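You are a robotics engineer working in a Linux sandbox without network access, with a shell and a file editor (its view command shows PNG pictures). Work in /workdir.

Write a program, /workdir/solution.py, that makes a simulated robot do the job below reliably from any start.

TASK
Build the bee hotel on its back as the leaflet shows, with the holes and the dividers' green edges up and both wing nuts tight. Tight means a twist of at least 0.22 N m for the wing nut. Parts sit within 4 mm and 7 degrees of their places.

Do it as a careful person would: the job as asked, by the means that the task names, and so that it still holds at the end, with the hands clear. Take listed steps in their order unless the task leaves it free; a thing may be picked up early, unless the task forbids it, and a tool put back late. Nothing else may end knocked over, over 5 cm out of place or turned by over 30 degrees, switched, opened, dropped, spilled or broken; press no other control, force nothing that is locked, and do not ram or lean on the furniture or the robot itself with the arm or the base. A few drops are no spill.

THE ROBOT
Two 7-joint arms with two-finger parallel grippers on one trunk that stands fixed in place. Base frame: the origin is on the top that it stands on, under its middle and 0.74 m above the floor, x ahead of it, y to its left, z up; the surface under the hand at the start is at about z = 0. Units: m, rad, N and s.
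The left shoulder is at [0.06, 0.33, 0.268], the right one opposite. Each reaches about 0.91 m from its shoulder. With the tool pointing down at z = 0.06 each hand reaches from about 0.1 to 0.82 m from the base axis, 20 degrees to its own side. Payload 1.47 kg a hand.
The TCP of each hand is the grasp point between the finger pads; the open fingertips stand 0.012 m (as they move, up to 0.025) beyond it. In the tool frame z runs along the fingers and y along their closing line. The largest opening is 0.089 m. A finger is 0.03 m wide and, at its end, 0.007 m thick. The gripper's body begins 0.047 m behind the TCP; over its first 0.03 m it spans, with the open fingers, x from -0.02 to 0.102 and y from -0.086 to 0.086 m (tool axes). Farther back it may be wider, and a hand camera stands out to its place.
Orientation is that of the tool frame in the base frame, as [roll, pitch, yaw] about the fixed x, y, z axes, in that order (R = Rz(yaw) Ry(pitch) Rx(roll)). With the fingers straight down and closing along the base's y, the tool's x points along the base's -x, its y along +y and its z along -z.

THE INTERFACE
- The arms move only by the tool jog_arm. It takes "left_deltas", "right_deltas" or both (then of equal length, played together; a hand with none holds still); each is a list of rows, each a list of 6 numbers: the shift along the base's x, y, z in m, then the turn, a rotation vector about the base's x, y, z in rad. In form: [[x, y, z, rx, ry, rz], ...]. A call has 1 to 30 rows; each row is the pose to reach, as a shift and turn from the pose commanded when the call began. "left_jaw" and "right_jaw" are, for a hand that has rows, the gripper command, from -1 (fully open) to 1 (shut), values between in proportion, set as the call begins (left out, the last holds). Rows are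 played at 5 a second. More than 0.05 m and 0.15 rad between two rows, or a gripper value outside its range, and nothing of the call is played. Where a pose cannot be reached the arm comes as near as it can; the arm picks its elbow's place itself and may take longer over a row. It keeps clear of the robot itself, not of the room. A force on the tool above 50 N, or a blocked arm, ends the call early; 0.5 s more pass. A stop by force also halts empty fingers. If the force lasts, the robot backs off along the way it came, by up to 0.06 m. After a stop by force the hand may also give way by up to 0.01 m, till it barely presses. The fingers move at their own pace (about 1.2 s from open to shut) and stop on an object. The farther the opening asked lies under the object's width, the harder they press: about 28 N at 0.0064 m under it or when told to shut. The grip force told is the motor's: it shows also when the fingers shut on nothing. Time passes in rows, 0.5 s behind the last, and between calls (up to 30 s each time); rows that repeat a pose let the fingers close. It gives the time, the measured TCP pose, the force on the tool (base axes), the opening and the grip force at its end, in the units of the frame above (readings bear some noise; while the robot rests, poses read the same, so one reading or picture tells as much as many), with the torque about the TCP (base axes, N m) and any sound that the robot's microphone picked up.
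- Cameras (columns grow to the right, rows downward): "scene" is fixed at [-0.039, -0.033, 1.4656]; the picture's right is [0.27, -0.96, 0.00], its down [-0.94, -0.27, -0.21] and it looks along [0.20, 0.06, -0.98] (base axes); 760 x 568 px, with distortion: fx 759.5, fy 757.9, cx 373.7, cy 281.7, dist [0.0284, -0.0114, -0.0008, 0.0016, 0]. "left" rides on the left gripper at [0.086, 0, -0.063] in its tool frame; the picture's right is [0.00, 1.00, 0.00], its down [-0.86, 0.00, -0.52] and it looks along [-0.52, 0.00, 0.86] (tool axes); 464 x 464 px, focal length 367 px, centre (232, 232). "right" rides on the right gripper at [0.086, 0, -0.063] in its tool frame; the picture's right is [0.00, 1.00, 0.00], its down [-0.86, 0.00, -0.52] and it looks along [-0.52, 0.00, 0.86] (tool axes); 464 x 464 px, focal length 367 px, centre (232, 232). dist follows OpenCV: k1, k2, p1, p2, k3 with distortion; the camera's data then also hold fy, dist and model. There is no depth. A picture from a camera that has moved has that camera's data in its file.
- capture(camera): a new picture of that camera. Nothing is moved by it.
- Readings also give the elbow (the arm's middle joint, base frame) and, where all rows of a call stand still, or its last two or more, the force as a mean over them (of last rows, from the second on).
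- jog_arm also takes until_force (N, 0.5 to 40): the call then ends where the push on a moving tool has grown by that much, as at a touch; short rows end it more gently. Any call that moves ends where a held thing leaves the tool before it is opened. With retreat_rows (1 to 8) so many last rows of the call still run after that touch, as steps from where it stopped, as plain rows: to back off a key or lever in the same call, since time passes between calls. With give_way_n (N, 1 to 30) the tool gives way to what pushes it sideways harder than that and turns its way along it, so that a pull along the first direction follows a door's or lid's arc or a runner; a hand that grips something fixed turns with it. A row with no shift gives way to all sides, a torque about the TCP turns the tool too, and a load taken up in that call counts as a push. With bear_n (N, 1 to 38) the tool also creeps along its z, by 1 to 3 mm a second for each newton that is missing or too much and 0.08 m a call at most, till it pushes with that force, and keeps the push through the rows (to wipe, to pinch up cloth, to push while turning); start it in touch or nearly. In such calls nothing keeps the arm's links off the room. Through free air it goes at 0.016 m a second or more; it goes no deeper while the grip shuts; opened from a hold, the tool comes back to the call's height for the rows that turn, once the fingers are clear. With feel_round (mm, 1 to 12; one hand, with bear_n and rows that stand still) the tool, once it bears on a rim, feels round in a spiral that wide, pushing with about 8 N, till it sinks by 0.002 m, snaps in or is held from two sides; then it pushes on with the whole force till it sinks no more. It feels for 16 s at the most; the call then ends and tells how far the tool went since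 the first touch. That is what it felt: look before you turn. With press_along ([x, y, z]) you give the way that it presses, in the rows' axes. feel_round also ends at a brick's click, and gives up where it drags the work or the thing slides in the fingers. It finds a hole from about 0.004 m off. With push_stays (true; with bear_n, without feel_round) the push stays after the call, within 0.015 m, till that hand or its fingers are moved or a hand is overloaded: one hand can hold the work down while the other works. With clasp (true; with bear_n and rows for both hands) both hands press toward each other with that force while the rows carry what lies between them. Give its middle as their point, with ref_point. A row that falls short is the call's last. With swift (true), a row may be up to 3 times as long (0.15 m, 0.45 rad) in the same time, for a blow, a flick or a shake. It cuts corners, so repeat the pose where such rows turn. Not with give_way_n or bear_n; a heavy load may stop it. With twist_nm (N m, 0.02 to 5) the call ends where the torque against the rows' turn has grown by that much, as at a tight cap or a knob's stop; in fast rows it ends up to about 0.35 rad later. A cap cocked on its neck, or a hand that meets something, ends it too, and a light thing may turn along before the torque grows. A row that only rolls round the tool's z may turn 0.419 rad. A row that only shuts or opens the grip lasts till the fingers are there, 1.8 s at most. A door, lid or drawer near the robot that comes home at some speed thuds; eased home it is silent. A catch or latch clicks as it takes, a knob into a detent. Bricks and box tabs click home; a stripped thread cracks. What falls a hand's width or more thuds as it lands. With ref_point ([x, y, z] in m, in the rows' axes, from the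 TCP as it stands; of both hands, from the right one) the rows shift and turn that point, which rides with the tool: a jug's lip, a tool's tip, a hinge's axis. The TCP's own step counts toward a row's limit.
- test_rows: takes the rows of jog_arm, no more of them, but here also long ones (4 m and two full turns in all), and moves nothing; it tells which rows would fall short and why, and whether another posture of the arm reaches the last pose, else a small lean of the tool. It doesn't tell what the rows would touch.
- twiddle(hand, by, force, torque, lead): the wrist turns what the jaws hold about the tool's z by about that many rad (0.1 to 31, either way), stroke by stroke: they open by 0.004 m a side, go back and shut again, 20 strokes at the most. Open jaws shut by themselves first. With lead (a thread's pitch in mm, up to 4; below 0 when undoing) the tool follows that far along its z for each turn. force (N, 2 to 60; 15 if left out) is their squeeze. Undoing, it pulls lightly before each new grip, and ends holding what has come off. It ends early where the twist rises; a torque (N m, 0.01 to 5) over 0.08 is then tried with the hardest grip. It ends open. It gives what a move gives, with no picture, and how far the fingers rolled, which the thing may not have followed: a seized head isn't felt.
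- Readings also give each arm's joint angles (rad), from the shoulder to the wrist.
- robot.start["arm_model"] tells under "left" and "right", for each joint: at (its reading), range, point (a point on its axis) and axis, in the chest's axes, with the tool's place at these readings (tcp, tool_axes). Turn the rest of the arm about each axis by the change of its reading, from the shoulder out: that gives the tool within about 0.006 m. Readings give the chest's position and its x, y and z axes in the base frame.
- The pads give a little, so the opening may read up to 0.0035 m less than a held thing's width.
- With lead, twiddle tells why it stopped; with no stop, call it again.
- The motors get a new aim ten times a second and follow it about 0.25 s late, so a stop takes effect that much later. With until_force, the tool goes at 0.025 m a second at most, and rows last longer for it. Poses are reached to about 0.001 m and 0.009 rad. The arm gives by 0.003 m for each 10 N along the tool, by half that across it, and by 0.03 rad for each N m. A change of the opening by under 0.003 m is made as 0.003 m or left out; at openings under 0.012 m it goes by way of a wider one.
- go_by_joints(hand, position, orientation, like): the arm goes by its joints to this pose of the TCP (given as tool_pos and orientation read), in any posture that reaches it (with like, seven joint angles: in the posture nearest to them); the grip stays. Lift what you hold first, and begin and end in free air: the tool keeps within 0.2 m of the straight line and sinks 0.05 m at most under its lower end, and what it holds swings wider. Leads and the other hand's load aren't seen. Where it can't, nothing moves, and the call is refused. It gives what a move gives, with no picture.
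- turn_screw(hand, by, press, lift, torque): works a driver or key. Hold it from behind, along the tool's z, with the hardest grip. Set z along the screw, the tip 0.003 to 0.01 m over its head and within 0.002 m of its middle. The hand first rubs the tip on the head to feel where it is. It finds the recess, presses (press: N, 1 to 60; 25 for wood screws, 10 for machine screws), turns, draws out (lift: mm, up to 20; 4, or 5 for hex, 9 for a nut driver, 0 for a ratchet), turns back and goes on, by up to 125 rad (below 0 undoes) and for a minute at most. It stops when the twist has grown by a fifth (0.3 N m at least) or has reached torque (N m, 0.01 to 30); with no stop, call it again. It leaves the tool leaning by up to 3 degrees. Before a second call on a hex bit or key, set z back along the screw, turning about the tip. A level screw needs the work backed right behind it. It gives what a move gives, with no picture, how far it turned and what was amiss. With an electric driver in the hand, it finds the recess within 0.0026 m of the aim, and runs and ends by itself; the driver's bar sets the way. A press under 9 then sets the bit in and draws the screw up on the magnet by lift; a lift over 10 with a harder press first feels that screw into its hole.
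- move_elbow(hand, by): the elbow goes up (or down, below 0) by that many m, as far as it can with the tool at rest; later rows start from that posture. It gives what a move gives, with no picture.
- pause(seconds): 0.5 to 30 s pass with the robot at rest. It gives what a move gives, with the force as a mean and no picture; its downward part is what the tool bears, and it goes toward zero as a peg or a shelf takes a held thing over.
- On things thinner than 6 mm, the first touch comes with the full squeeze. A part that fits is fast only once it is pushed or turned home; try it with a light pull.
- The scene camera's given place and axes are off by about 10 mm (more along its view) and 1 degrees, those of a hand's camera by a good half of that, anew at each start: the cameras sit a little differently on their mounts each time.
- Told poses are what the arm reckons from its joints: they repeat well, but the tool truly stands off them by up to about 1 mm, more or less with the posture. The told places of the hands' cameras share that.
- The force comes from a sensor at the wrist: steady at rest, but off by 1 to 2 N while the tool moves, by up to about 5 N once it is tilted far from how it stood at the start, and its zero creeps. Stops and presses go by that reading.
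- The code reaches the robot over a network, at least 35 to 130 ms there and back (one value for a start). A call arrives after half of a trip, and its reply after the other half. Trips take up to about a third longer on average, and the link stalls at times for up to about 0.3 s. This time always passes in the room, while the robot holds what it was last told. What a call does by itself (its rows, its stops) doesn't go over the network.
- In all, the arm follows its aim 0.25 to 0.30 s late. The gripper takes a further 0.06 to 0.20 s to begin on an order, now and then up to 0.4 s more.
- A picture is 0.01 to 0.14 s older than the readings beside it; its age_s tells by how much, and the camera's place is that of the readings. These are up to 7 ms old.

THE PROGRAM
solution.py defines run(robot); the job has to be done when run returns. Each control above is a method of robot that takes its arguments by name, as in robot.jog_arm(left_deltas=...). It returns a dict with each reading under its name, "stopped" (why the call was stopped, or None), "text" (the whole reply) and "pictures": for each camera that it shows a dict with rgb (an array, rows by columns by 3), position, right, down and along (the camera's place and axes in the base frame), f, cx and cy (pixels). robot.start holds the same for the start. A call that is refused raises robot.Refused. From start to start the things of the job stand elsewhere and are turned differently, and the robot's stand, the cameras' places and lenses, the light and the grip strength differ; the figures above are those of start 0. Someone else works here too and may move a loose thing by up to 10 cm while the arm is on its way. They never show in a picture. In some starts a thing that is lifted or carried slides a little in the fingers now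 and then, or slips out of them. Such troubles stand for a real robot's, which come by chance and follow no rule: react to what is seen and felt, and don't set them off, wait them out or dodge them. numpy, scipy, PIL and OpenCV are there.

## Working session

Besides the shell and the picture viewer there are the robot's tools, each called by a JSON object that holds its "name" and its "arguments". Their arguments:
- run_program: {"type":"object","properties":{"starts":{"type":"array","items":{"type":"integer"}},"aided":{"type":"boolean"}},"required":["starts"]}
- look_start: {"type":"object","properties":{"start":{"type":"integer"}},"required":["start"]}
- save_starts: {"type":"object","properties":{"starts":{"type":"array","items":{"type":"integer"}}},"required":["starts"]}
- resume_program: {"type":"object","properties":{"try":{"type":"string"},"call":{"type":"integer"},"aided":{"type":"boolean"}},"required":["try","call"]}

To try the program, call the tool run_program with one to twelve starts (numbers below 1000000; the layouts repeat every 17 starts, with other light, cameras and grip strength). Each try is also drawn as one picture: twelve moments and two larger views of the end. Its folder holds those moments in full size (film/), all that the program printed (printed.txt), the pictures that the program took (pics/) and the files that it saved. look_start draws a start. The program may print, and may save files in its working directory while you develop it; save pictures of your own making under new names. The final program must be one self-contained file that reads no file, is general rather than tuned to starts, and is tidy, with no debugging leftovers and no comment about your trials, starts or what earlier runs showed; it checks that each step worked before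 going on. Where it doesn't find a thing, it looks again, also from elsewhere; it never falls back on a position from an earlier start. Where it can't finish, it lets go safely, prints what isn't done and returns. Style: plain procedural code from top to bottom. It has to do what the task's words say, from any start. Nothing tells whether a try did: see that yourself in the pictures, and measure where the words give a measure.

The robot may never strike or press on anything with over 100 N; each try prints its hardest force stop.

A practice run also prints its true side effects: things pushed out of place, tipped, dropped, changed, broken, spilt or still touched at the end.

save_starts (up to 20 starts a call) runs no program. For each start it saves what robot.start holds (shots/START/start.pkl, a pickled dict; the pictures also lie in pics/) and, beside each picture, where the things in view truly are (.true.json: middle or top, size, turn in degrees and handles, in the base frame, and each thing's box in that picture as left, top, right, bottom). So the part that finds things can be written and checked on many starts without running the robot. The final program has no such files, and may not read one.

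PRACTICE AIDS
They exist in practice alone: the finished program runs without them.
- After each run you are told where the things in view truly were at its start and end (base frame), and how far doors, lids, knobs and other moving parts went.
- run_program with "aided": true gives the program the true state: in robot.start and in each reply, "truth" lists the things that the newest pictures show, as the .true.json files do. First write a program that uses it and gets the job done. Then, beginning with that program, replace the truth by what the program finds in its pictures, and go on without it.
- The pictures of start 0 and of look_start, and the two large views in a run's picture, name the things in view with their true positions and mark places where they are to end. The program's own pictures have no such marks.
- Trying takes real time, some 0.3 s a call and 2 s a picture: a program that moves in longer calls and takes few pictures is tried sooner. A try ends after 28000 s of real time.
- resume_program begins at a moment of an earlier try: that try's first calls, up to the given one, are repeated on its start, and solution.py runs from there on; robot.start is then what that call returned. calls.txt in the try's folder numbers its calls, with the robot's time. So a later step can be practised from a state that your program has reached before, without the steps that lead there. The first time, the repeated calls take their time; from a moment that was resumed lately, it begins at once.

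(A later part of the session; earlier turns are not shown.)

```bash
cd /workdir && ls && wc -l src/*.py && cat dev/build.py && cat src/00_head.py src/10_shapes.py
```

```text
dev
pics
runs
shots
solution.py
src
start0
tmp
  103 src/00_head.py
  196 src/10_shapes.py
  192 src/20_vision.py
  177 src/25_find.py
  153 src/30_motion.py
  255 src/40_plan.py
  360 src/50_parts.py
  203 src/60_nuts.py
   64 src/90_run.py
 1703 total
import sys,glob,re
final='--final' in sys.argv
parts=[a for a in sys.argv[1:] if not a.startswith('--')]
src=''.join(open(f).read() for f in sorted(glob.glob('/workdir/src/*.py')))
import base64,zlib
for p in parts:
    if p.endswith('.pk'): src+="\nimport base64,zlib\nRESUME=pickle.loads(zlib.decompress(base64.b64decode(%r)))\n"%base64.b64encode(zlib.compress(open(p,'rb').read()))
    else: src+='\n\n'+open(p).read()
if final:
    src=''.join(l for l in src.splitlines(True) if '#DEV' not in l)
    src=src.replace('.Refused as e:','.Refused:')
    src=re.sub(r'\n{4,}','\n\n\n',src).rstrip()+'\n'
out='/workdir/dev/lib.py' if '--lib' in sys.argv else '/workdir/solution.py'
open(out,'w').write(src); compile(src,out,'exec')
"""Build the bee hotel: dividers, blocks, logs, cane bundles, mesh guard and two wing nuts.

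Lengths are in metres and angles in radians. A pose is a 4 x 4 matrix in the base frame.
"""
import cv2
import numpy as np
from scipy.optimize import least_squares
from scipy.spatial.transform import Rotation
import pickle, time, traceback  #DEV

PI = np.pi
MM = 0.001
HANDS = ('left', 'right')
SHOULDER = {'left': np.array([0.06, 0.33, 0.268]), 'right': np.array([0.06, -0.33, 0.268])}
SIDE = {'left': 1, 'right': -1}
OTHER = {'left': 'right', 'right': 'left'}
FULL_OPENING = 0.0888
CAMERA = np.array([[0, -0.855931, -0.51709, 0.0862], [1, 0, 0, 0], [0, -0.51709, 0.855931, -0.0625], [0, 0, 0, 1]])

state = {}


class Trouble(Exception):
    """A step didn't work out."""


class Lost(Trouble):
    """A part is nowhere to be seen."""


def log(*a):  #DEV
    a = [np.round(x, 4) if isinstance(x, (np.ndarray, float, np.floating)) else x for x in a]  #DEV
    if 'reading' not in state or state.get('offline'):  #DEV
        return print(*a) if state.get('verbose') else None  #DEV
    with open('log.txt', 'a') as f:  #DEV
        print('%d %.0fs' % (state.get('calls', 0), state['reading']['time']), *a, file=f)  #DEV


# ---------------------------------------------------------------- poses

def wrap(angle, period=2 * PI):
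    return (angle + period / 2) % period - period / 2


def norm(v):
    return float(np.linalg.norm(v))


def rigid(position=(0, 0, 0), turn=(0, 0, 0)):
    pose = np.eye(4)
    pose[:3, :3] = Rotation.from_rotvec(turn).as_matrix()
    pose[:3, 3] = position
    return pose


def flat(x, y, yaw, z=0.0):
    return rigid((x, y, z), (0, 0, yaw))


def inverse(pose):
    return np.linalg.inv(pose)


def apply(pose, points):
    return np.asarray(points) @ pose[:3, :3].T + pose[:3, 3]


def yaw_of(pose):
    return float(np.arctan2(pose[1, 0], pose[0, 0]))


def turn_of(pose):
    return Rotation.from_matrix(pose[:3, :3]).as_rotvec()


def shifted(pose, shift):
    return rigid(shift) @ pose


def at_height(pose, z):
    return shifted(pose, (0, 0, z - pose[2, 3]))


def tool_pose(position, heading, tilt=0.0):
    """Fingers down with the camera on the heading's side; a tilt swings the fingers that way."""
    return rigid(position, (0, 0, heading)) @ rigid(turn=(PI, 0, 0)) @ rigid(turn=(0, tilt, 0))


def lean_and_heading(pose):
    """Split a tool's orientation into a lean from the vertical and a heading."""
    axis = np.cross([0, 0, -1.0], pose[:3, 2])
    lean = axis * np.arctan2(norm(axis), -pose[2, 2]) / max(norm(axis), 1e-9)
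    return lean, yaw_of(rigid(turn=-lean) @ pose)


def azimuth(hand, position):
    return float(np.arctan2(position[1] - SHOULDER[hand][1], position[0] - SHOULDER[hand][0]))


def radius(hand, position):
    return norm(np.asarray(position)[:2] - SHOULDER[hand][:2])


# ---------------------------------------------------------------- the parts' shapes (given in mm)

def prism(outline, bottom, top):
    """A convex upright solid as planes; inside, every plane gives a value below zero."""
    outline = np.array(outline, float) * MM
    along = np.roll(outline, -1, 0) - outline
    normals = np.c_[along[:, 1], -along[:, 0]] / np.linalg.norm(along, axis=1)[:, None]
    normals *= np.sign(np.sum(normals * (outline - outline.mean(0)), 1))[:, None]
    sides = np.c_[normals, np.zeros(len(normals)), -np.sum(normals * outline, 1)]
    return np.vstack([sides, [0, 0, 1, -top * MM], [0, 0, -1, bottom * MM]])


def rectangle(x0, x1, y0, y1):
    return [(x0, y0), (x1, y0), (x1, y1), (x0, y1)]


def circle(x, y, r, count=16):
    return [(x + r * np.cos(a), y + r * np.sin(a)) for a in np.arange(count) * 2 * PI / count]


def ring(r, count):
    return circle(0, 0, r, count)


def box(x0, x1, y0, y1, z0, z1):
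    return prism(rectangle(x0, x1, y0, y1), z0, z1)


def loop(outline, z):
    return [((*a, z), (*b, z)) for a, b in zip(outline, outline[1:] + outline[:1])]


def uprights(outline, z0, z1):
    return [((*a, z0), (*a, z1)) for a in outline]


def make_shape(solids, lines, spacing=3.0):
    """Solids that hide things, and points with tangents along the edges that show in a picture."""
    points, tangents = [], []
    for a, b in np.array(lines, float):
        count = max(1, int(norm(b - a) / spacing))
        points.append(a + np.outer((np.arange(count) + 0.5) / count, b - a))
        tangents.append(np.tile((b - a) / norm(b - a), (count, 1)))
    return {'solids': solids, 'points': np.vstack(points) * MM, 'tangents': np.vstack(tangents)}


def placed(solids, pose):
    return [planes @ inverse(pose) for planes in solids]


def fingertip(width):
    """How far the fingers reach beyond the TCP; they swing on links as they shut."""
    return -0.0298 + np.sqrt(0.055 ** 2 - (width / 2 - 0.009) ** 2)


def finger_solids(width):
    half, tip = width / 2 / MM, fingertip(width) / MM
    return [box(-17.5, 17.5, s * (half - 1.0), s * (half + thick), tip - 90, end)
            for s in (1, -1) for thick, end in ((11, tip + 1.5), (34, tip - 22))]


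RIM, FLOOR, STUD_X, STUD_TOP = 74 * MM, 8 * MM, 104 * MM, 105 * MM


def case_shape(inner_edges):
    """The case on its back. Its origin is on the table under the middle of the cells; y points to the roof."""
    rim = rectangle(-92.9, 92.9, -64.7, 64.7)
    solids = [box(-92.9, 92.9, 53, 64.7, 0, 74.4), box(-92.9, 92.9, -64.7, -53, 0, 74.4),
              prism([(-93, 65), (93, 65), (0, 117)], 0, 70.4)]
    lines = loop(rim, 74.4) + loop([(92.9, 57), rim[1], rim[0], (-92.9, 57)], 0)[:3] + uprights(rim[:2], 3, 71)
    lines += loop(circle(0, 87.5, 8.8, 20), 70.4)
    for s in (1, -1):
        post = rectangle(s * 92.9, s * 114.9, -13.9, 13.9)
        roof = [(0, 127.5), (s * 110.2, 65.8), (s * 105.8, 57.8), (0, 117)]
        solids += [box(s * 81, s * 92.9, -64.7, 64.7, 0, 74.4), prism(post, 0, 80.2), prism(roof, 0, 82.1),
                   prism(circle(s * 104, 0, 3.3, 8), 0, 104.4)]
        lines += loop(post, 80.2) + uprights(post[1:3], 3, 77) + loop(circle(s * 104, 0, 3.3, 10), 104.4)
        lines += loop(roof, 82.1)[:3] + loop(roof, 0)[:2] + uprights(roof[1:3], 3, 80)
        lines.append(((s * 5, 114.2, 70.4), (s * 85, 69.4, 70.4)))
        if inner_edges:
            lines += [((a, s * 53, 73.8), (b, s * 53, 73.8)) for a, b in ((-77, -34), (-22, 22), (34, 77))]
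            lines += [((s * 81.1, a, 73.8), (s * 81.1, b, 73.8)) for a, b in ((-49, -6), (6, 49))]
            lines += uprights([(s * 81.1, 4.1), (s * 81.1, -4.1)] + [(x, s * 53) for x in (-32, -23.7, 23.7, 32)], 20, 68)
    return make_shape(solids, lines)


def fingers_shape(width):
    """The lower and the far edge of each finger pad, in the tool's frame."""
    tip = fingertip(width) / MM - 0.9
    return make_shape([], [edge for y in (width / 2 / MM, -width / 2 / MM) for edge in
                           (((-11, y, tip), (11, y, tip)), ((-14.5, y, tip - 3), (-14.5, y, tip - 17)))], 1.0)


def divider_shape(strips):
    """The green strips on top; their short ends count several times."""
    outlines = [loop(rectangle(a, b, -3.05, 3.05), 66) for a, b in strips]
    return make_shape([], [edge for outline in outlines for edge in outline[0::2] + 4 * outline[1::2]], 1.5)


def insert_shape(centres, r):
    """The holes in the top; the outer edges are rounded and show less exactly."""
    return make_shape([], [edge for x, y in centres for edge in loop(circle(x, y, r, 8), 65)])


def guard_shape():
    solids = [box(-115, 115, -10, 10, 5, 17.5)]
    lines = loop(BAR, 19.5) + loop(FRAME, 5.5) + loop(WINDOW, 5.5)
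    for s in (1, -1):
        solids += [box(-91, 91, s * 54, s * 65, 0, 5.5), box(s * 81.5, s * 91, -65, 65, 0, 5.5)]
        lines += 2 * loop(circle(s * 104, 0, 4.7, 12), 18)
    return make_shape(solids, lines)


def nut_side_shape():
    """The outline of a wing nut's wings, which lie along x."""
    lines = [((s * a[0], 1, a[1]), (s * b[0], 1, b[1])) for s in (1, -1) for a, b in zip(WING, WING[1:])]
    return make_shape([prism(ring(6.3, 12), 0, 11)], lines, 1.0)


def nut_top_shape():
    """What shines on a wing nut from above: the top of its hub and the tops of its wings."""
    lines = loop(ring(6.92, 24), 10) + loop(ring(4.21, 16), 10)
    for s in (1, -1):
        lines += [((s * 11, y, 19.8), (s * 16, y, 20.4)) for y in (1.47, -1.47)]
        lines += [((s * 17.9, -1.4, 19), (s * 17.9, 1.4, 19))]
    return make_shape([], lines, 1.0)


def moved_shape(shape, pose):
    return {'solids': placed(shape['solids'], pose), 'points': apply(pose, shape['points']),
            'tangents': shape['tangents'] @ pose[:3, :3].T}


EMPTY_CASE, FILLED_CASE = case_shape(True), case_shape(False)
BAR, FRAME, WINDOW = rectangle(-115, 115, -10, 10), rectangle(-91, 91, -65, 65), rectangle(-81.4, 81.4, -53.7, 53.7)
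LONG_STRIPS, SHORT_STRIPS = [(-84.2, -33.3), (-22.8, 22.8), (33.3, 84.2)], [(-56, 56)]
ROUND = ring(23.5, 16)
BLOCK_HOLES = [(x, y) for x in (-13.45, 0, 13.45) for y in (-13.45, 0, 13.45)]
LOG_HOLES = [(0, 0)] + ring(12.17, 6)
CANES = [(0, 0)] + ring(9.37, 6) + ring(18.53, 12)
WING = [(8.6, 3.0), (13.1, 4.4), (18.9, 13.3), (18.3, 19.3), (16, 21.1), (11, 20.4), (7, 12.5)]
LYING_NUTS = {name: rigid((0, 0, height * MM), turn) @ rigid((0, 10.5 * MM, 0), (PI / 2, 0, 0)) for name, height, turn in
              (('lying nut', 8, (0, 0, 0)), ('nut on both wings', 6.5, (0.56, 0, 0)),
               ('nut on its left wing', 8, (0, 0.35, 0)), ('nut on its right wing', 8, (0, -0.35, 0)))}
ROOF = [(0, 128.5), (111, 66), (105, 57), (0, 116), (-105, 57), (-111, 66)]
NUT_OUTLINE = np.array([(s * x, 0, z) for s in (1, -1) for x, z in ([(8, 0)] + WING)[::s]]) * MM


def kind_of(shape, size, period, channel, level, pixel, turns, pattern, least, foot=0, bulk=None):
    """size: length, width and height. period: the turn after which it looks the same. foot: the height it stands at.
    pattern: outlines, seen from above at the given level, with the value that the channel has inside them.
    least: the match of the pattern and the share of edges from which on it counts as seen."""
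    x, y, z = size[0] / 2, size[1] / 2, size[2]
    hull = make_shape([], loop(rectangle(-x, x, -y, y), 0) + loop(rectangle(-x, x, -y, y), z), 10)['points']
    return {'shape': shape, 'hull': hull, 'height': z * MM, 'period': period, 'channel': channel, 'level': level * MM,
            'pixel': pixel, 'turns': turns, 'pattern': pattern, 'least': least, 'foot': foot * MM,
            'bulk': [box(-x, x, -y, y, 0, z)] if bulk is None else bulk}


def holes(centres, r, value=0):
    return [(circle(x, y, r), value) for x, y in centres]


KINDS = {
    'case': kind_of(FILLED_CASE, (230, 130, 105), 2 * PI, 'red', 78, 4, 60,
                    [(rectangle(-125, 125, -65, 145), 0), (ROOF, 1)], (0.6, 0.7),
                    bulk=FILLED_CASE['solids'] + [box(-93, 93, -65, 65, 0, 74)]),
    'leaflet': kind_of(None, (430, 210, 275), 2 * PI, 'paper', 0, 5, 120,
                       [(rectangle(-240, 240, -30, 20), 0), (rectangle(-213, 213, 0, 20), 1)], (0.6, 0),
                       bulk=[np.vstack([box(-215, 215, -5, 210, 0, 275), [0, -0.81, 0.587, -0.008]])]),
    'guard': kind_of(guard_shape(), (230, 130, 20), PI, 'green', 9, 3, 36,
                     [(rectangle(-125, 125, -78, 78), 0), (FRAME, 1), (WINDOW, 0), (BAR, 1)], (0.65, 0.6),
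                     bulk=guard_shape()['solids'] + [prism(BAR, 5, 20)]),
    'long divider': kind_of(divider_shape(LONG_STRIPS), (168, 6, 66), PI, 'green', 66, 2, 72,
                            [(rectangle(-100, 100, -13, 13), 0)] + [(rectangle(*s, -4, 4), 1) for s in LONG_STRIPS],
                            (0.83, 0.6), foot=6),
    'short divider': kind_of(divider_shape(SHORT_STRIPS), (112, 6, 66), PI, 'green', 66, 2, 72,
                             [(rectangle(-84, 84, -13, 13), 0), (rectangle(-56, 56, -4, 4), 1)], (0.86, 0.6), foot=6),
    'block': kind_of(insert_shape(BLOCK_HOLES, 3.47), (47, 47, 65), PI / 2, 'light', 65, 1.25, 12,
                     [(ring(22.8, 24), 1)] + holes(BLOCK_HOLES, 3.5), (0.6, 0.87)),
    'log': kind_of(insert_shape(LOG_HOLES, 3.78), (40, 40, 65), PI / 3, 'light', 65, 1.25, 8,
                   [(ring(24, 24), 0), (ring(21.3, 24), 1)] + holes(LOG_HOLES, 3.8), (0.6, 0.87),
                   bulk=[prism(ROUND, 0, 65)]),
    'cane bundle': kind_of(insert_shape(CANES, 3.09), (40, 40, 65), PI / 3, 'light', 65, 1.25, 12,
                           [(ring(22, 24), 0.5)] + holes(CANES, 4.7, 1) + holes(CANES, 3), (0.45, 0.87),
                           bulk=[prism(ROUND, 0, 65)]),
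    'standing nut': kind_of(nut_top_shape(), (38, 16, 21), PI, 'metal', 10, 1.0, 1,
                            [(ring(11, 24), 0), (ring(6.9, 24), 1), (ring(4.2, 24), 0)], (0.5, 0.75)),
    **{name: kind_of(moved_shape(nut_side_shape(), rest), (38, 22, 16), 2 * PI, 'metal', 8, 1.5, 30,
                     [(ring(27, 24), 0), (apply(rest, NUT_OUTLINE)[:, :2] / MM, 1)], (0.6, 0.85))
       for name, rest in LYING_NUTS.items()},
}
DIVIDERS, INSERTS = ('long divider', 'short divider'), ('block', 'log', 'cane bundle')
NUTS = (*LYING_NUTS, 'standing nut')
```

```bash
cd /workdir && cat src/20_vision.py src/25_find.py
```

```text
# ---------------------------------------------------------------- pictures

def make_view(picture, hand, tool, width):
    """A hand's picture with the tool's pose; the camera's axes are told more finely than the tool's."""
    left, _, right = np.linalg.svd(np.array([picture['right'], picture['down'], picture['along']]).T)
    tool = rigid(tool[:3, 3])
    tool[:3, :3] = left @ right @ CAMERA[:3, :3].T
    image = cv2.GaussianBlur(picture['rgb'].astype(np.float32), (0, 0), 0.6)
    return {'image': image, 'hand': hand, 'tool': tool, 'width': width,
            'focal': picture['f'], 'centre': np.array([picture['cx'], picture['cy']]) - 0.5}


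def camera_of(view):
    return view['tool'] @ state['mount'][view['hand']]


def project(view, points, camera=None):
    seen = apply(inverse(camera_of(view) if camera is None else camera), points)
    return view['centre'] + view['focal'] * seen[..., :2] / np.maximum(seen[..., 2:], 0.005)


def pixel_rays(view, pixels):
    camera = camera_of(view)
    pixels = (np.asarray(pixels, float) - view['centre']) / view['focal']
    return camera[:3, 3], np.concatenate([pixels, np.ones_like(pixels[..., :1])], -1) @ camera[:3, :3].T


def on_level(view, pixels, z):
    origin, rays = pixel_rays(view, pixels)
    return origin + rays * (z - origin[2]) / np.minimum(rays[..., 2:], -0.02)


def sample(image, pixels):
    pixels = np.asarray(pixels, np.float32)
    return cv2.remap(image, pixels[..., 0], pixels[..., 1], cv2.INTER_LINEAR, borderMode=cv2.BORDER_REPLICATE)


def hidden(origin, points, solids):
    """Which points lie behind one of the solids, as seen from the origin."""
    result = np.zeros(len(points), bool)
    for planes in solids:
        height = planes[:, :3] @ origin + planes[:, 3] + 0.2 * MM
        slope = (points - origin) @ planes[:, :3].T
        share = -height / np.where(np.abs(slope) < 1e-12, 1e-12, slope)
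        enter = np.max(np.where(slope <= -1e-12, share, 0), 1)
        leave = np.min(np.where(slope > -1e-12, share, 1), 1)
        result |= enter < leave
    return result


def in_sight(view, points, solids=(), border=3):
    pixels = project(view, points)
    size = np.array(view['image'].shape[1::-1])
    fingers = placed(finger_solids(view['width']), view['tool']) if view['width'] is not None else []
    inside = np.all((pixels > border) & (pixels < size - 1 - border), 1)
    return inside & ~hidden(camera_of(view)[:3, 3], points, fingers + list(solids))


# ---------------------------------------------------------------- fitting shapes to edges

def edge_profiles(view, shape, pose, span, blockers):
    """Edge strength across each visible edge of the shape, in half pixels up to span to both sides."""
    points = apply(pose, shape['points'])
    keep = in_sight(view, points, placed(shape['solids'], pose) + list(blockers))
    pixels = project(view, points)
    along = project(view, apply(pose, shape['points'] + shape['tangents'] * MM)) - pixels
    length = np.linalg.norm(along, axis=1)
    keep &= length > 0.3 * np.median(length)
    if keep.sum() < 4:
        return None
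    pixels, along = pixels[keep], along[keep] / length[keep, None]
    across = along[:, ::-1] * [1, -1]
    offsets = np.arange(-2 * span - 2, 2 * span + 3) / 2
    grid = pixels[:, None] + across[:, None] * offsets[None, :, None]
    colours = sum(sample(view['image'], grid + along[:, None] * s) for s in (-1, 0, 1)) / 3
    strength = np.linalg.norm(colours[:, 2:] - colours[:, :-2], axis=2)
    return {'view': view, 'index': np.flatnonzero(keep), 'points': shape['points'][keep], 'pixels': pixels,
            'across': across, 'offsets': offsets[1:-1], 'strength': strength}


def pick_edges(profile, span):
    """Take the strong edge nearest to where each point is expected."""
    strength, offsets = profile['strength'], profile['offsets'][1:-1]
    before, here, after = strength[:, :-2], strength[:, 1:-1], strength[:, 2:]
    merit = np.where((here >= before) & (here > after), here, 0) * np.exp(-(offsets / span) ** 2)
    rows, best = np.arange(len(here)), merit.argmax(1)
    before, here, after = before[rows, best], here[rows, best], after[rows, best]
    profile['miss'] = offsets[best] + 0.25 * (after - before) / np.maximum(2 * here - before - after, 1e-6)
    profile['weight'] = np.clip((here - 3) / 15, 0, 1) * (merit[rows, best] > 0)
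    profile['target'] = np.sum(profile['pixels'] * profile['across'], 1) + profile['miss']
    return profile


def edge_misses(profile, pose, camera=None):
    pixels = project(profile['view'], apply(pose, profile['points']), camera)
    return np.sum(pixels * profile['across'], 1) - profile['target']


def robust_step(misses, weights, scales, softness):
    """One robust least-squares solution; scales hold each unknown near zero."""
    count = len(scales)
    start = misses(np.zeros(count))
    slopes = np.stack([(misses(step * 1e-5) - start) / 1e-5 for step in np.eye(count)], 1)
    change = np.zeros(count)
    for _ in range(8):
        weight = weights / (1 + ((start + slopes @ change) / softness) ** 2) ** 2
        normal = slopes.T @ (slopes * weight[:, None]) + np.diag(1 / np.asarray(scales) ** 2)
        change = -np.linalg.solve(normal, slopes.T @ (weight * start))
    return change


def nudged(pose, axes, amounts):
    """The pose shifted along (0 to 2) and turned about (3 to 5) its own axes."""
    change = np.zeros(6)
    change[list(axes)] = amounts
    return pose @ rigid(change[:3], change[3:])


def search_pose(view, shape, pose, ranges, blockers=()):
    """Try a grid of small changes, given as {axis: (reach, step)}, and keep the one whose edges match best."""
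    outline = edge_profiles(view, shape, pose, 0, blockers)
    if outline is None:
        return pose
    steps = [np.arange(-round(reach / step), round(reach / step) + 1) * step for reach, step in ranges.values()]
    grid = np.zeros((np.prod([len(step) for step in steps]), 6))
    grid[:, list(ranges)] = np.stack(np.meshgrid(*steps), -1).reshape(-1, len(ranges))
    dx, dy = (cv2.Sobel(view['image'], cv2.CV_32F, *order) / 8 for order in ((1, 0), (0, 1)))
    power = np.sum(dx * dx + dy * dy, 2) + 1e-6
    weight = np.tanh(np.maximum(np.sqrt(power) - 3, 0) / 20) / power
    directions = np.dstack([np.sum(dx * dx - dy * dy, 2) * weight, np.sum(2 * dx * dy, 2) * weight])
    step_in_pixels = ranges[0][1] * view['focal'] / norm(apply(pose, outline['points'].mean(0)) - camera_of(view)[:3, 3])
    directions = cv2.GaussianBlur(directions.astype(np.float32), (0, 0), max(0.8, 0.5 * step_in_pixels))
    x, y = outline['across'].T
    wanted, scores = np.c_[x * x - y * y, 2 * x * y], []
    for part in np.array_split(grid, len(grid) // 500 + 1):
        points = outline['points'] @ Rotation.from_rotvec(part[:, 3:]).as_matrix().transpose(0, 2, 1) + part[:, None, :3]
        scores.append(np.sum(sample(directions, project(view, apply(pose, points))) * wanted, (1, 2)))
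    offset = np.sum((grid[:, list(ranges)] / [reach for reach, _ in ranges.values()]) ** 2, 1)
    return nudged(pose, range(6), grid[np.argmax(np.concatenate(scores) - 0.01 * offset)])


def fit_pose(view, shape, pose, axes, blockers=(), spans=(3, 2, 2), firm=()):
    """Refine the pose along the given axes, and a little along the firm ones. Also returns the share of points
    that lie on an edge."""
    scales = [0.004 if a < 3 else 0.08 for a in axes] + [0.0001 if a < 3 else 0.001 for a in firm]
    axes, share = list(axes) + list(firm), 0.0
    for span in spans:
        profile = edge_profiles(view, shape, pose, span, blockers)
        if profile is None:
            return pose, 0.0
        weights = pick_edges(profile, span)['weight']
        change = robust_step(lambda change: edge_misses(profile, nudged(pose, axes, change)), weights, scales, span * 0.7)
        pose = nudged(pose, axes, change)
        share = float(np.sum(weights * (np.abs(edge_misses(profile, pose)) < 1.0)) / max(len(weights), 20))
    return pose, share


def calibrate_camera(views, case):
    """Find where the camera truly sits on its hand, from views of the case and of the open fingers."""
    if len(views) < 3:
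        raise Trouble('the case cannot be seen from enough sides')
    hand = views[0]['hand']
    state['mount'][hand] = CAMERA
    fingers = fingers_shape(views[0]['width'])
    bare = [dict(view, tool=np.eye(4), width=None) for view in views]
    first = []
    for view in views:
        pose = search_pose(view, EMPTY_CASE, case, {0: (0.022, 0.002), 1: (0.022, 0.002), 2: (0.012, 0.004), 5: (0.06, 0.02)})
        pose, share = fit_pose(view, EMPTY_CASE, pose, range(6), spans=(4, 3, 2))
        if share > 0.55:
            first.append(pick_edges(edge_profiles(view, EMPTY_CASE, pose, 2, ()), 2))
    if len(first) < 3:
        raise Trouble('the case is not seen well enough to check the %s camera' % hand)
    for softness, finger_span in ((20, 0), (6, 0), (2, 0), (2, 6), (2, 3), (1.5, 2)):
        on_case = first if softness > 2 else [pick_edges(edge_profiles(p['view'], EMPTY_CASE, case, 2, ()), 2) for p in first]
        on_fingers = [edge_profiles(view, fingers, np.eye(4), finger_span, ()) for view in bare if finger_span]
        on_fingers = [pick_edges(p, finger_span) for p in on_fingers if p is not None]
        slack = softness / max(finger_span, softness)

        def misses(change):
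            mount = nudged(state['mount'][hand], range(6), change[:6])
            pose = nudged(case, (0, 1, 5), change[6:])
            return np.concatenate([edge_misses(p, pose, p['view']['tool'] @ mount) for p in on_case]
                                  + [edge_misses(p, np.eye(4), mount) * slack for p in on_fingers])

        weights = np.concatenate([p['weight'] for p in on_case] + [4 * p['weight'] for p in on_fingers])
        change = robust_step(misses, weights, [0.01] * 3 + [0.02] * 3 + [0.02, 0.02, 0.1], softness)
        state['mount'][hand] = nudged(state['mount'][hand], range(6), change[:6])
        case = nudged(case, (0, 1, 5), change[6:])
    return case


# ---------------------------------------------------------------- finding things

def table_colour(view):
    """The colour of the bare table, which is darker than all that stands on it."""
    grid = np.stack(np.meshgrid(np.arange(0.05, 0.7, 0.008), np.arange(-0.58, 0.58, 0.008), [0.0]), -1).reshape(-1, 3)
    grid = grid[in_sight(view, grid)]
    if len(grid) < 50:
        return np.median(view['image'], (0, 1)) + 1
    colours = sample(view['image'], project(view, grid)[None])[0]
    order = np.argsort(colours.sum(1))
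    return np.median(colours[order[len(order) // 10:len(order) * 4 // 10]], 0) + 1


def channel(view, name):
    """A picture of how red, green, light, papery or metallic each pixel is."""
    if 'balanced' not in view:
        table = table_colour(view)
        cast = state['cast'].get(view['hand'], table / table.mean())
        view['balanced'] = (view['image'] / cast / table.mean()).astype(np.float32)
    red, green, blue = cv2.split(view['balanced'])
    light = (red + green + blue) / 3
    redness, yellowness = (red - green) / (red + green + 0.3), (green - blue) / (green + blue + 0.3)
    colourless = np.clip((0.16 - np.hypot(redness, yellowness)) / 0.07, 0, 1)
    if name == 'red':
        return np.clip((redness - 0.5 * yellowness - 0.07) / 0.08, 0, 1)
    if name == 'green':
        return np.clip((-redness - 0.03) / 0.06, 0, 1)
    if name == 'paper':
        return np.clip((light - 1.7) / 0.4, 0, 1) * colourless
    if name == 'metal':
        return np.clip((light - 1.25) / 0.6, 0, 1) * colourless
    return light / 2


def edge_view(view, name):
    """The picture in which this kind's edges show best: for dividers, green against all else."""
    if name not in DIVIDERS:
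        return view
    balanced = view['image'] / state['cast'][view['hand']]
    return dict(view, image=np.repeat(balanced[..., 1:2] - balanced[..., :1], 3, 2).astype(np.float32))


def templates(kind):
    """The kind's pattern at each turn: (yaw, mask, values with a mean of zero and a length of one)."""
    if 'templates' not in kind:
        kind['templates'] = []
        half = int(max(norm(p) for p in kind['pattern'][0][0]) / kind['pixel']) + 1
        size = 2 * half + 1
        for yaw in np.arange(kind['turns']) * kind['period'] / kind['turns']:
            fine = np.zeros((4 * size, 4 * size, 2), np.float32)
            for outline, value in kind['pattern']:
                corners = np.array(outline) @ flat(0, 0, yaw)[:2, :2].T / kind['pixel']
                cv2.fillPoly(fine, [np.rint(((corners + half) * 4 + 1.5) * 16).astype(np.int32)], (1, value), shift=4)
            cover, values = cv2.split(cv2.resize(fine, (size, size), interpolation=cv2.INTER_AREA))
            mask = (cover > 0.9).astype(np.float32)
            values = cv2.GaussianBlur(values, (0, 0), 0.7) / (cv2.GaussianBlur(cover, (0, 0), 0.7) + 1e-6)
            values = (values - np.average(values, weights=mask)) * mask
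            kind['templates'].append((yaw, mask, values / np.linalg.norm(values)))
    return kind['templates']


def matches(view, name, near, reach, foot):
    """Poses at which the picture looks like this kind of thing from above, as (score, pose), the best first."""
    kind = KINDS[name]
    level, pixel = foot + kind['level'], kind['pixel'] * MM
    blur = max(0.3, 0.4 * pixel * view['focal'] / (camera_of(view)[2, 3] - level))
    picture = cv2.GaussianBlur(channel(view, kind['channel']), (0, 0), blur)
    margin = len(templates(kind)[0][1]) * pixel / 2
    centre, extent = ((0.38, 0), (0.42, 0.68)) if near is None else (near[:2], reach + margin)
    spots = on_level(view, np.argwhere(picture[::2, ::2] > 0.7)[:, ::-1] * 2, level)[:, :2]
    spots = spots[np.all(np.abs(spots - centre) < extent, 1)]
    if len(spots) < 6:
        return []
    xs, ys = (np.arange(low - margin, high + margin, pixel) for low, high in zip(spots.min(0), spots.max(0)))
    grid = np.stack(np.meshgrid(xs, ys, [level]), -1)[:, :, 0]
    coarse = grid[::4, ::4]
    seen = in_sight(view, coarse.reshape(-1, 3)).reshape(coarse.shape[:2]).astype(np.float32)
    plan = (sample(picture, project(view, grid)) * cv2.resize(seen, grid.shape[1::-1])).astype(np.float32)

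    def correlate(a, b):
        return cv2.filter2D(a, -1, b, borderType=cv2.BORDER_CONSTANT)

    best, yaws = np.full(plan.shape, -1.0), np.zeros(plan.shape)
    for yaw, mask, values in templates(kind):
        if yaw == 0 or len(kind['pattern'][0][0]) == 4:
            spread = correlate(plan * plan, mask) - correlate(plan, mask) ** 2 / mask.sum()
            spread = np.sqrt(np.maximum(spread, 0) + mask.sum() * 0.07 ** 2)
        score = correlate(plan, values) / spread
        yaws[score > best] = yaw
        best = np.maximum(best, score)
    if near is not None:
        best[np.linalg.norm(grid[..., :2] - centre, axis=2) > reach] = -1
    found = []
    while best.max() > kind['least'][0] and len(found) < 6:
        at = np.unravel_index(best.argmax(), best.shape)
        found.append((float(best[at]), flat(*grid[at][:2], yaws[at], foot)))
        best[np.linalg.norm(grid - grid[at], axis=2) < 0.028] = -1
    return found


def things(*names):
    return [thing for thing in state['things'] if thing['kind'] in names]


def bulk_of(some):
    return [solid for thing in some for solid in placed(KINDS[thing['kind']]['bulk'], thing['pose'])]


def forget(thing):
    state['things'] = [other for other in state['things'] if other is not thing]


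def locate(view, name, pose, reach, step, blockers=()):
    """The upright pose near this one that fits the picture best, and the share of edges that fit."""
    view, shape = edge_view(view, name), KINDS[name]['shape']
    pose = search_pose(view, shape, pose, {0: (reach, step), 1: (reach, step), 5: (0.075, 0.015)}, blockers)
    return fit_pose(view, shape, pose, (0, 1, 5), blockers)


def recognise(view, name, near=None, reach=0.13, foot=None):
    """Things of this kind in the picture, as (share of edges, kind, pose): by their pattern and then by their edges."""
    kind, found = KINDS[name], []
    larger = {'case', 'leaflet', 'guard', 'long divider'} - {name} if foot is None and name != 'case' else ()
    screens = bulk_of(things(*larger, *(INSERTS if name in NUTS else ())))
    for score, pose in matches(view, name, near, reach, kind['foot'] if foot is None else foot):
        if hidden(camera_of(view)[:3, 3], apply(pose, [(0, 0, kind['level'] - 3 * MM)]), screens)[0]:
            continue
        step, count = kind['pixel'] * MM / 2, int(kind['period'] / kind['turns'] / 0.3)
        pose, share = max((locate(view, name, pose @ flat(0, 0, 0.15 * i), 6 * step, step, screens)
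                           for i in range(-count, count + 1)), key=lambda result: result[1])
        log('     seen', name, score, share, pose[:2, 3], yaw_of(pose))  #DEV
        if share > kind['least'][1] and all(norm((pose - other)[:2, 3]) > 0.02 for _, _, other in found):
            found.append((share, name, pose))
    return found


def nearest_turn(pose, like, period):
    """The same place, turned by whole periods to be nearest to a known pose."""
    turn = yaw_of(inverse(pose) @ like)
    return pose @ flat(0, 0, turn - wrap(turn, period))


def note(view, names, near=None, reach=0.13):
    """Enter what the picture shows in the list of loose things. Returns the things that were seen."""
    seen = []
    found = [match for name in names for match in recognise(view, name, near, reach)]
    for _, name, pose in sorted(found, key=lambda match: -match[0] - 0.04 * (match[1] == 'lying nut')):
        same = [thing for thing in things(*(NUTS if name in NUTS else [name]))
                if name in ('case', 'guard', 'long divider') or norm((thing['pose'] - pose)[:2, 3]) < 0.025]
        if not same:
            same = [{'kind': name, 'pose': pose}]
            state['things'] += same
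        if not any(thing is same[0] for thing in seen):
            same[0].update(kind=name, pose=nearest_turn(pose, same[0]['pose'], KINDS[name]['period']))
            seen.append(same[0])
    return seen


def note_leaflet(views):
    """The leaflet leans away from the robot; take the lower edge above which most paper is seen."""
    sheet = np.array([(x, 0.587 * s, 0.81 * s) for x in np.linspace(-0.2, 0.2, 21) for s in np.linspace(0.02, 0.3, 10)])
    beside = np.array([(x, 0.587 * s, 0.81 * s) for x in (-0.24, -0.23, 0.23, 0.24) for s in np.linspace(0.02, 0.3, 20)])
    papers = [channel(view, 'paper') for view in views]

    def paper_at(points):
        values = [sample(paper, project(view, points)[None])[0][in_sight(view, points)] for view, paper in zip(views, papers)]
        return np.concatenate(values + [[0]]).mean()

    poses = [pose for view in views for _, pose in matches(view, 'leaflet', np.array([0.55, 0]), 0.35, 0)
             if abs(wrap(yaw_of(pose) + PI / 2)) < 0.6]
    scores = [paper_at(apply(pose, sheet)) - paper_at(apply(pose, beside)) for pose in poses]
    log('   leaflet', max(scores + [0]))  #DEV
    if poses and max(scores) > 0.2:
        state['things'] = [thing for thing in state['things'] if thing['kind'] != 'leaflet']
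        state['things'].append({'kind': 'leaflet', 'pose': poses[int(np.argmax(scores))]})
```

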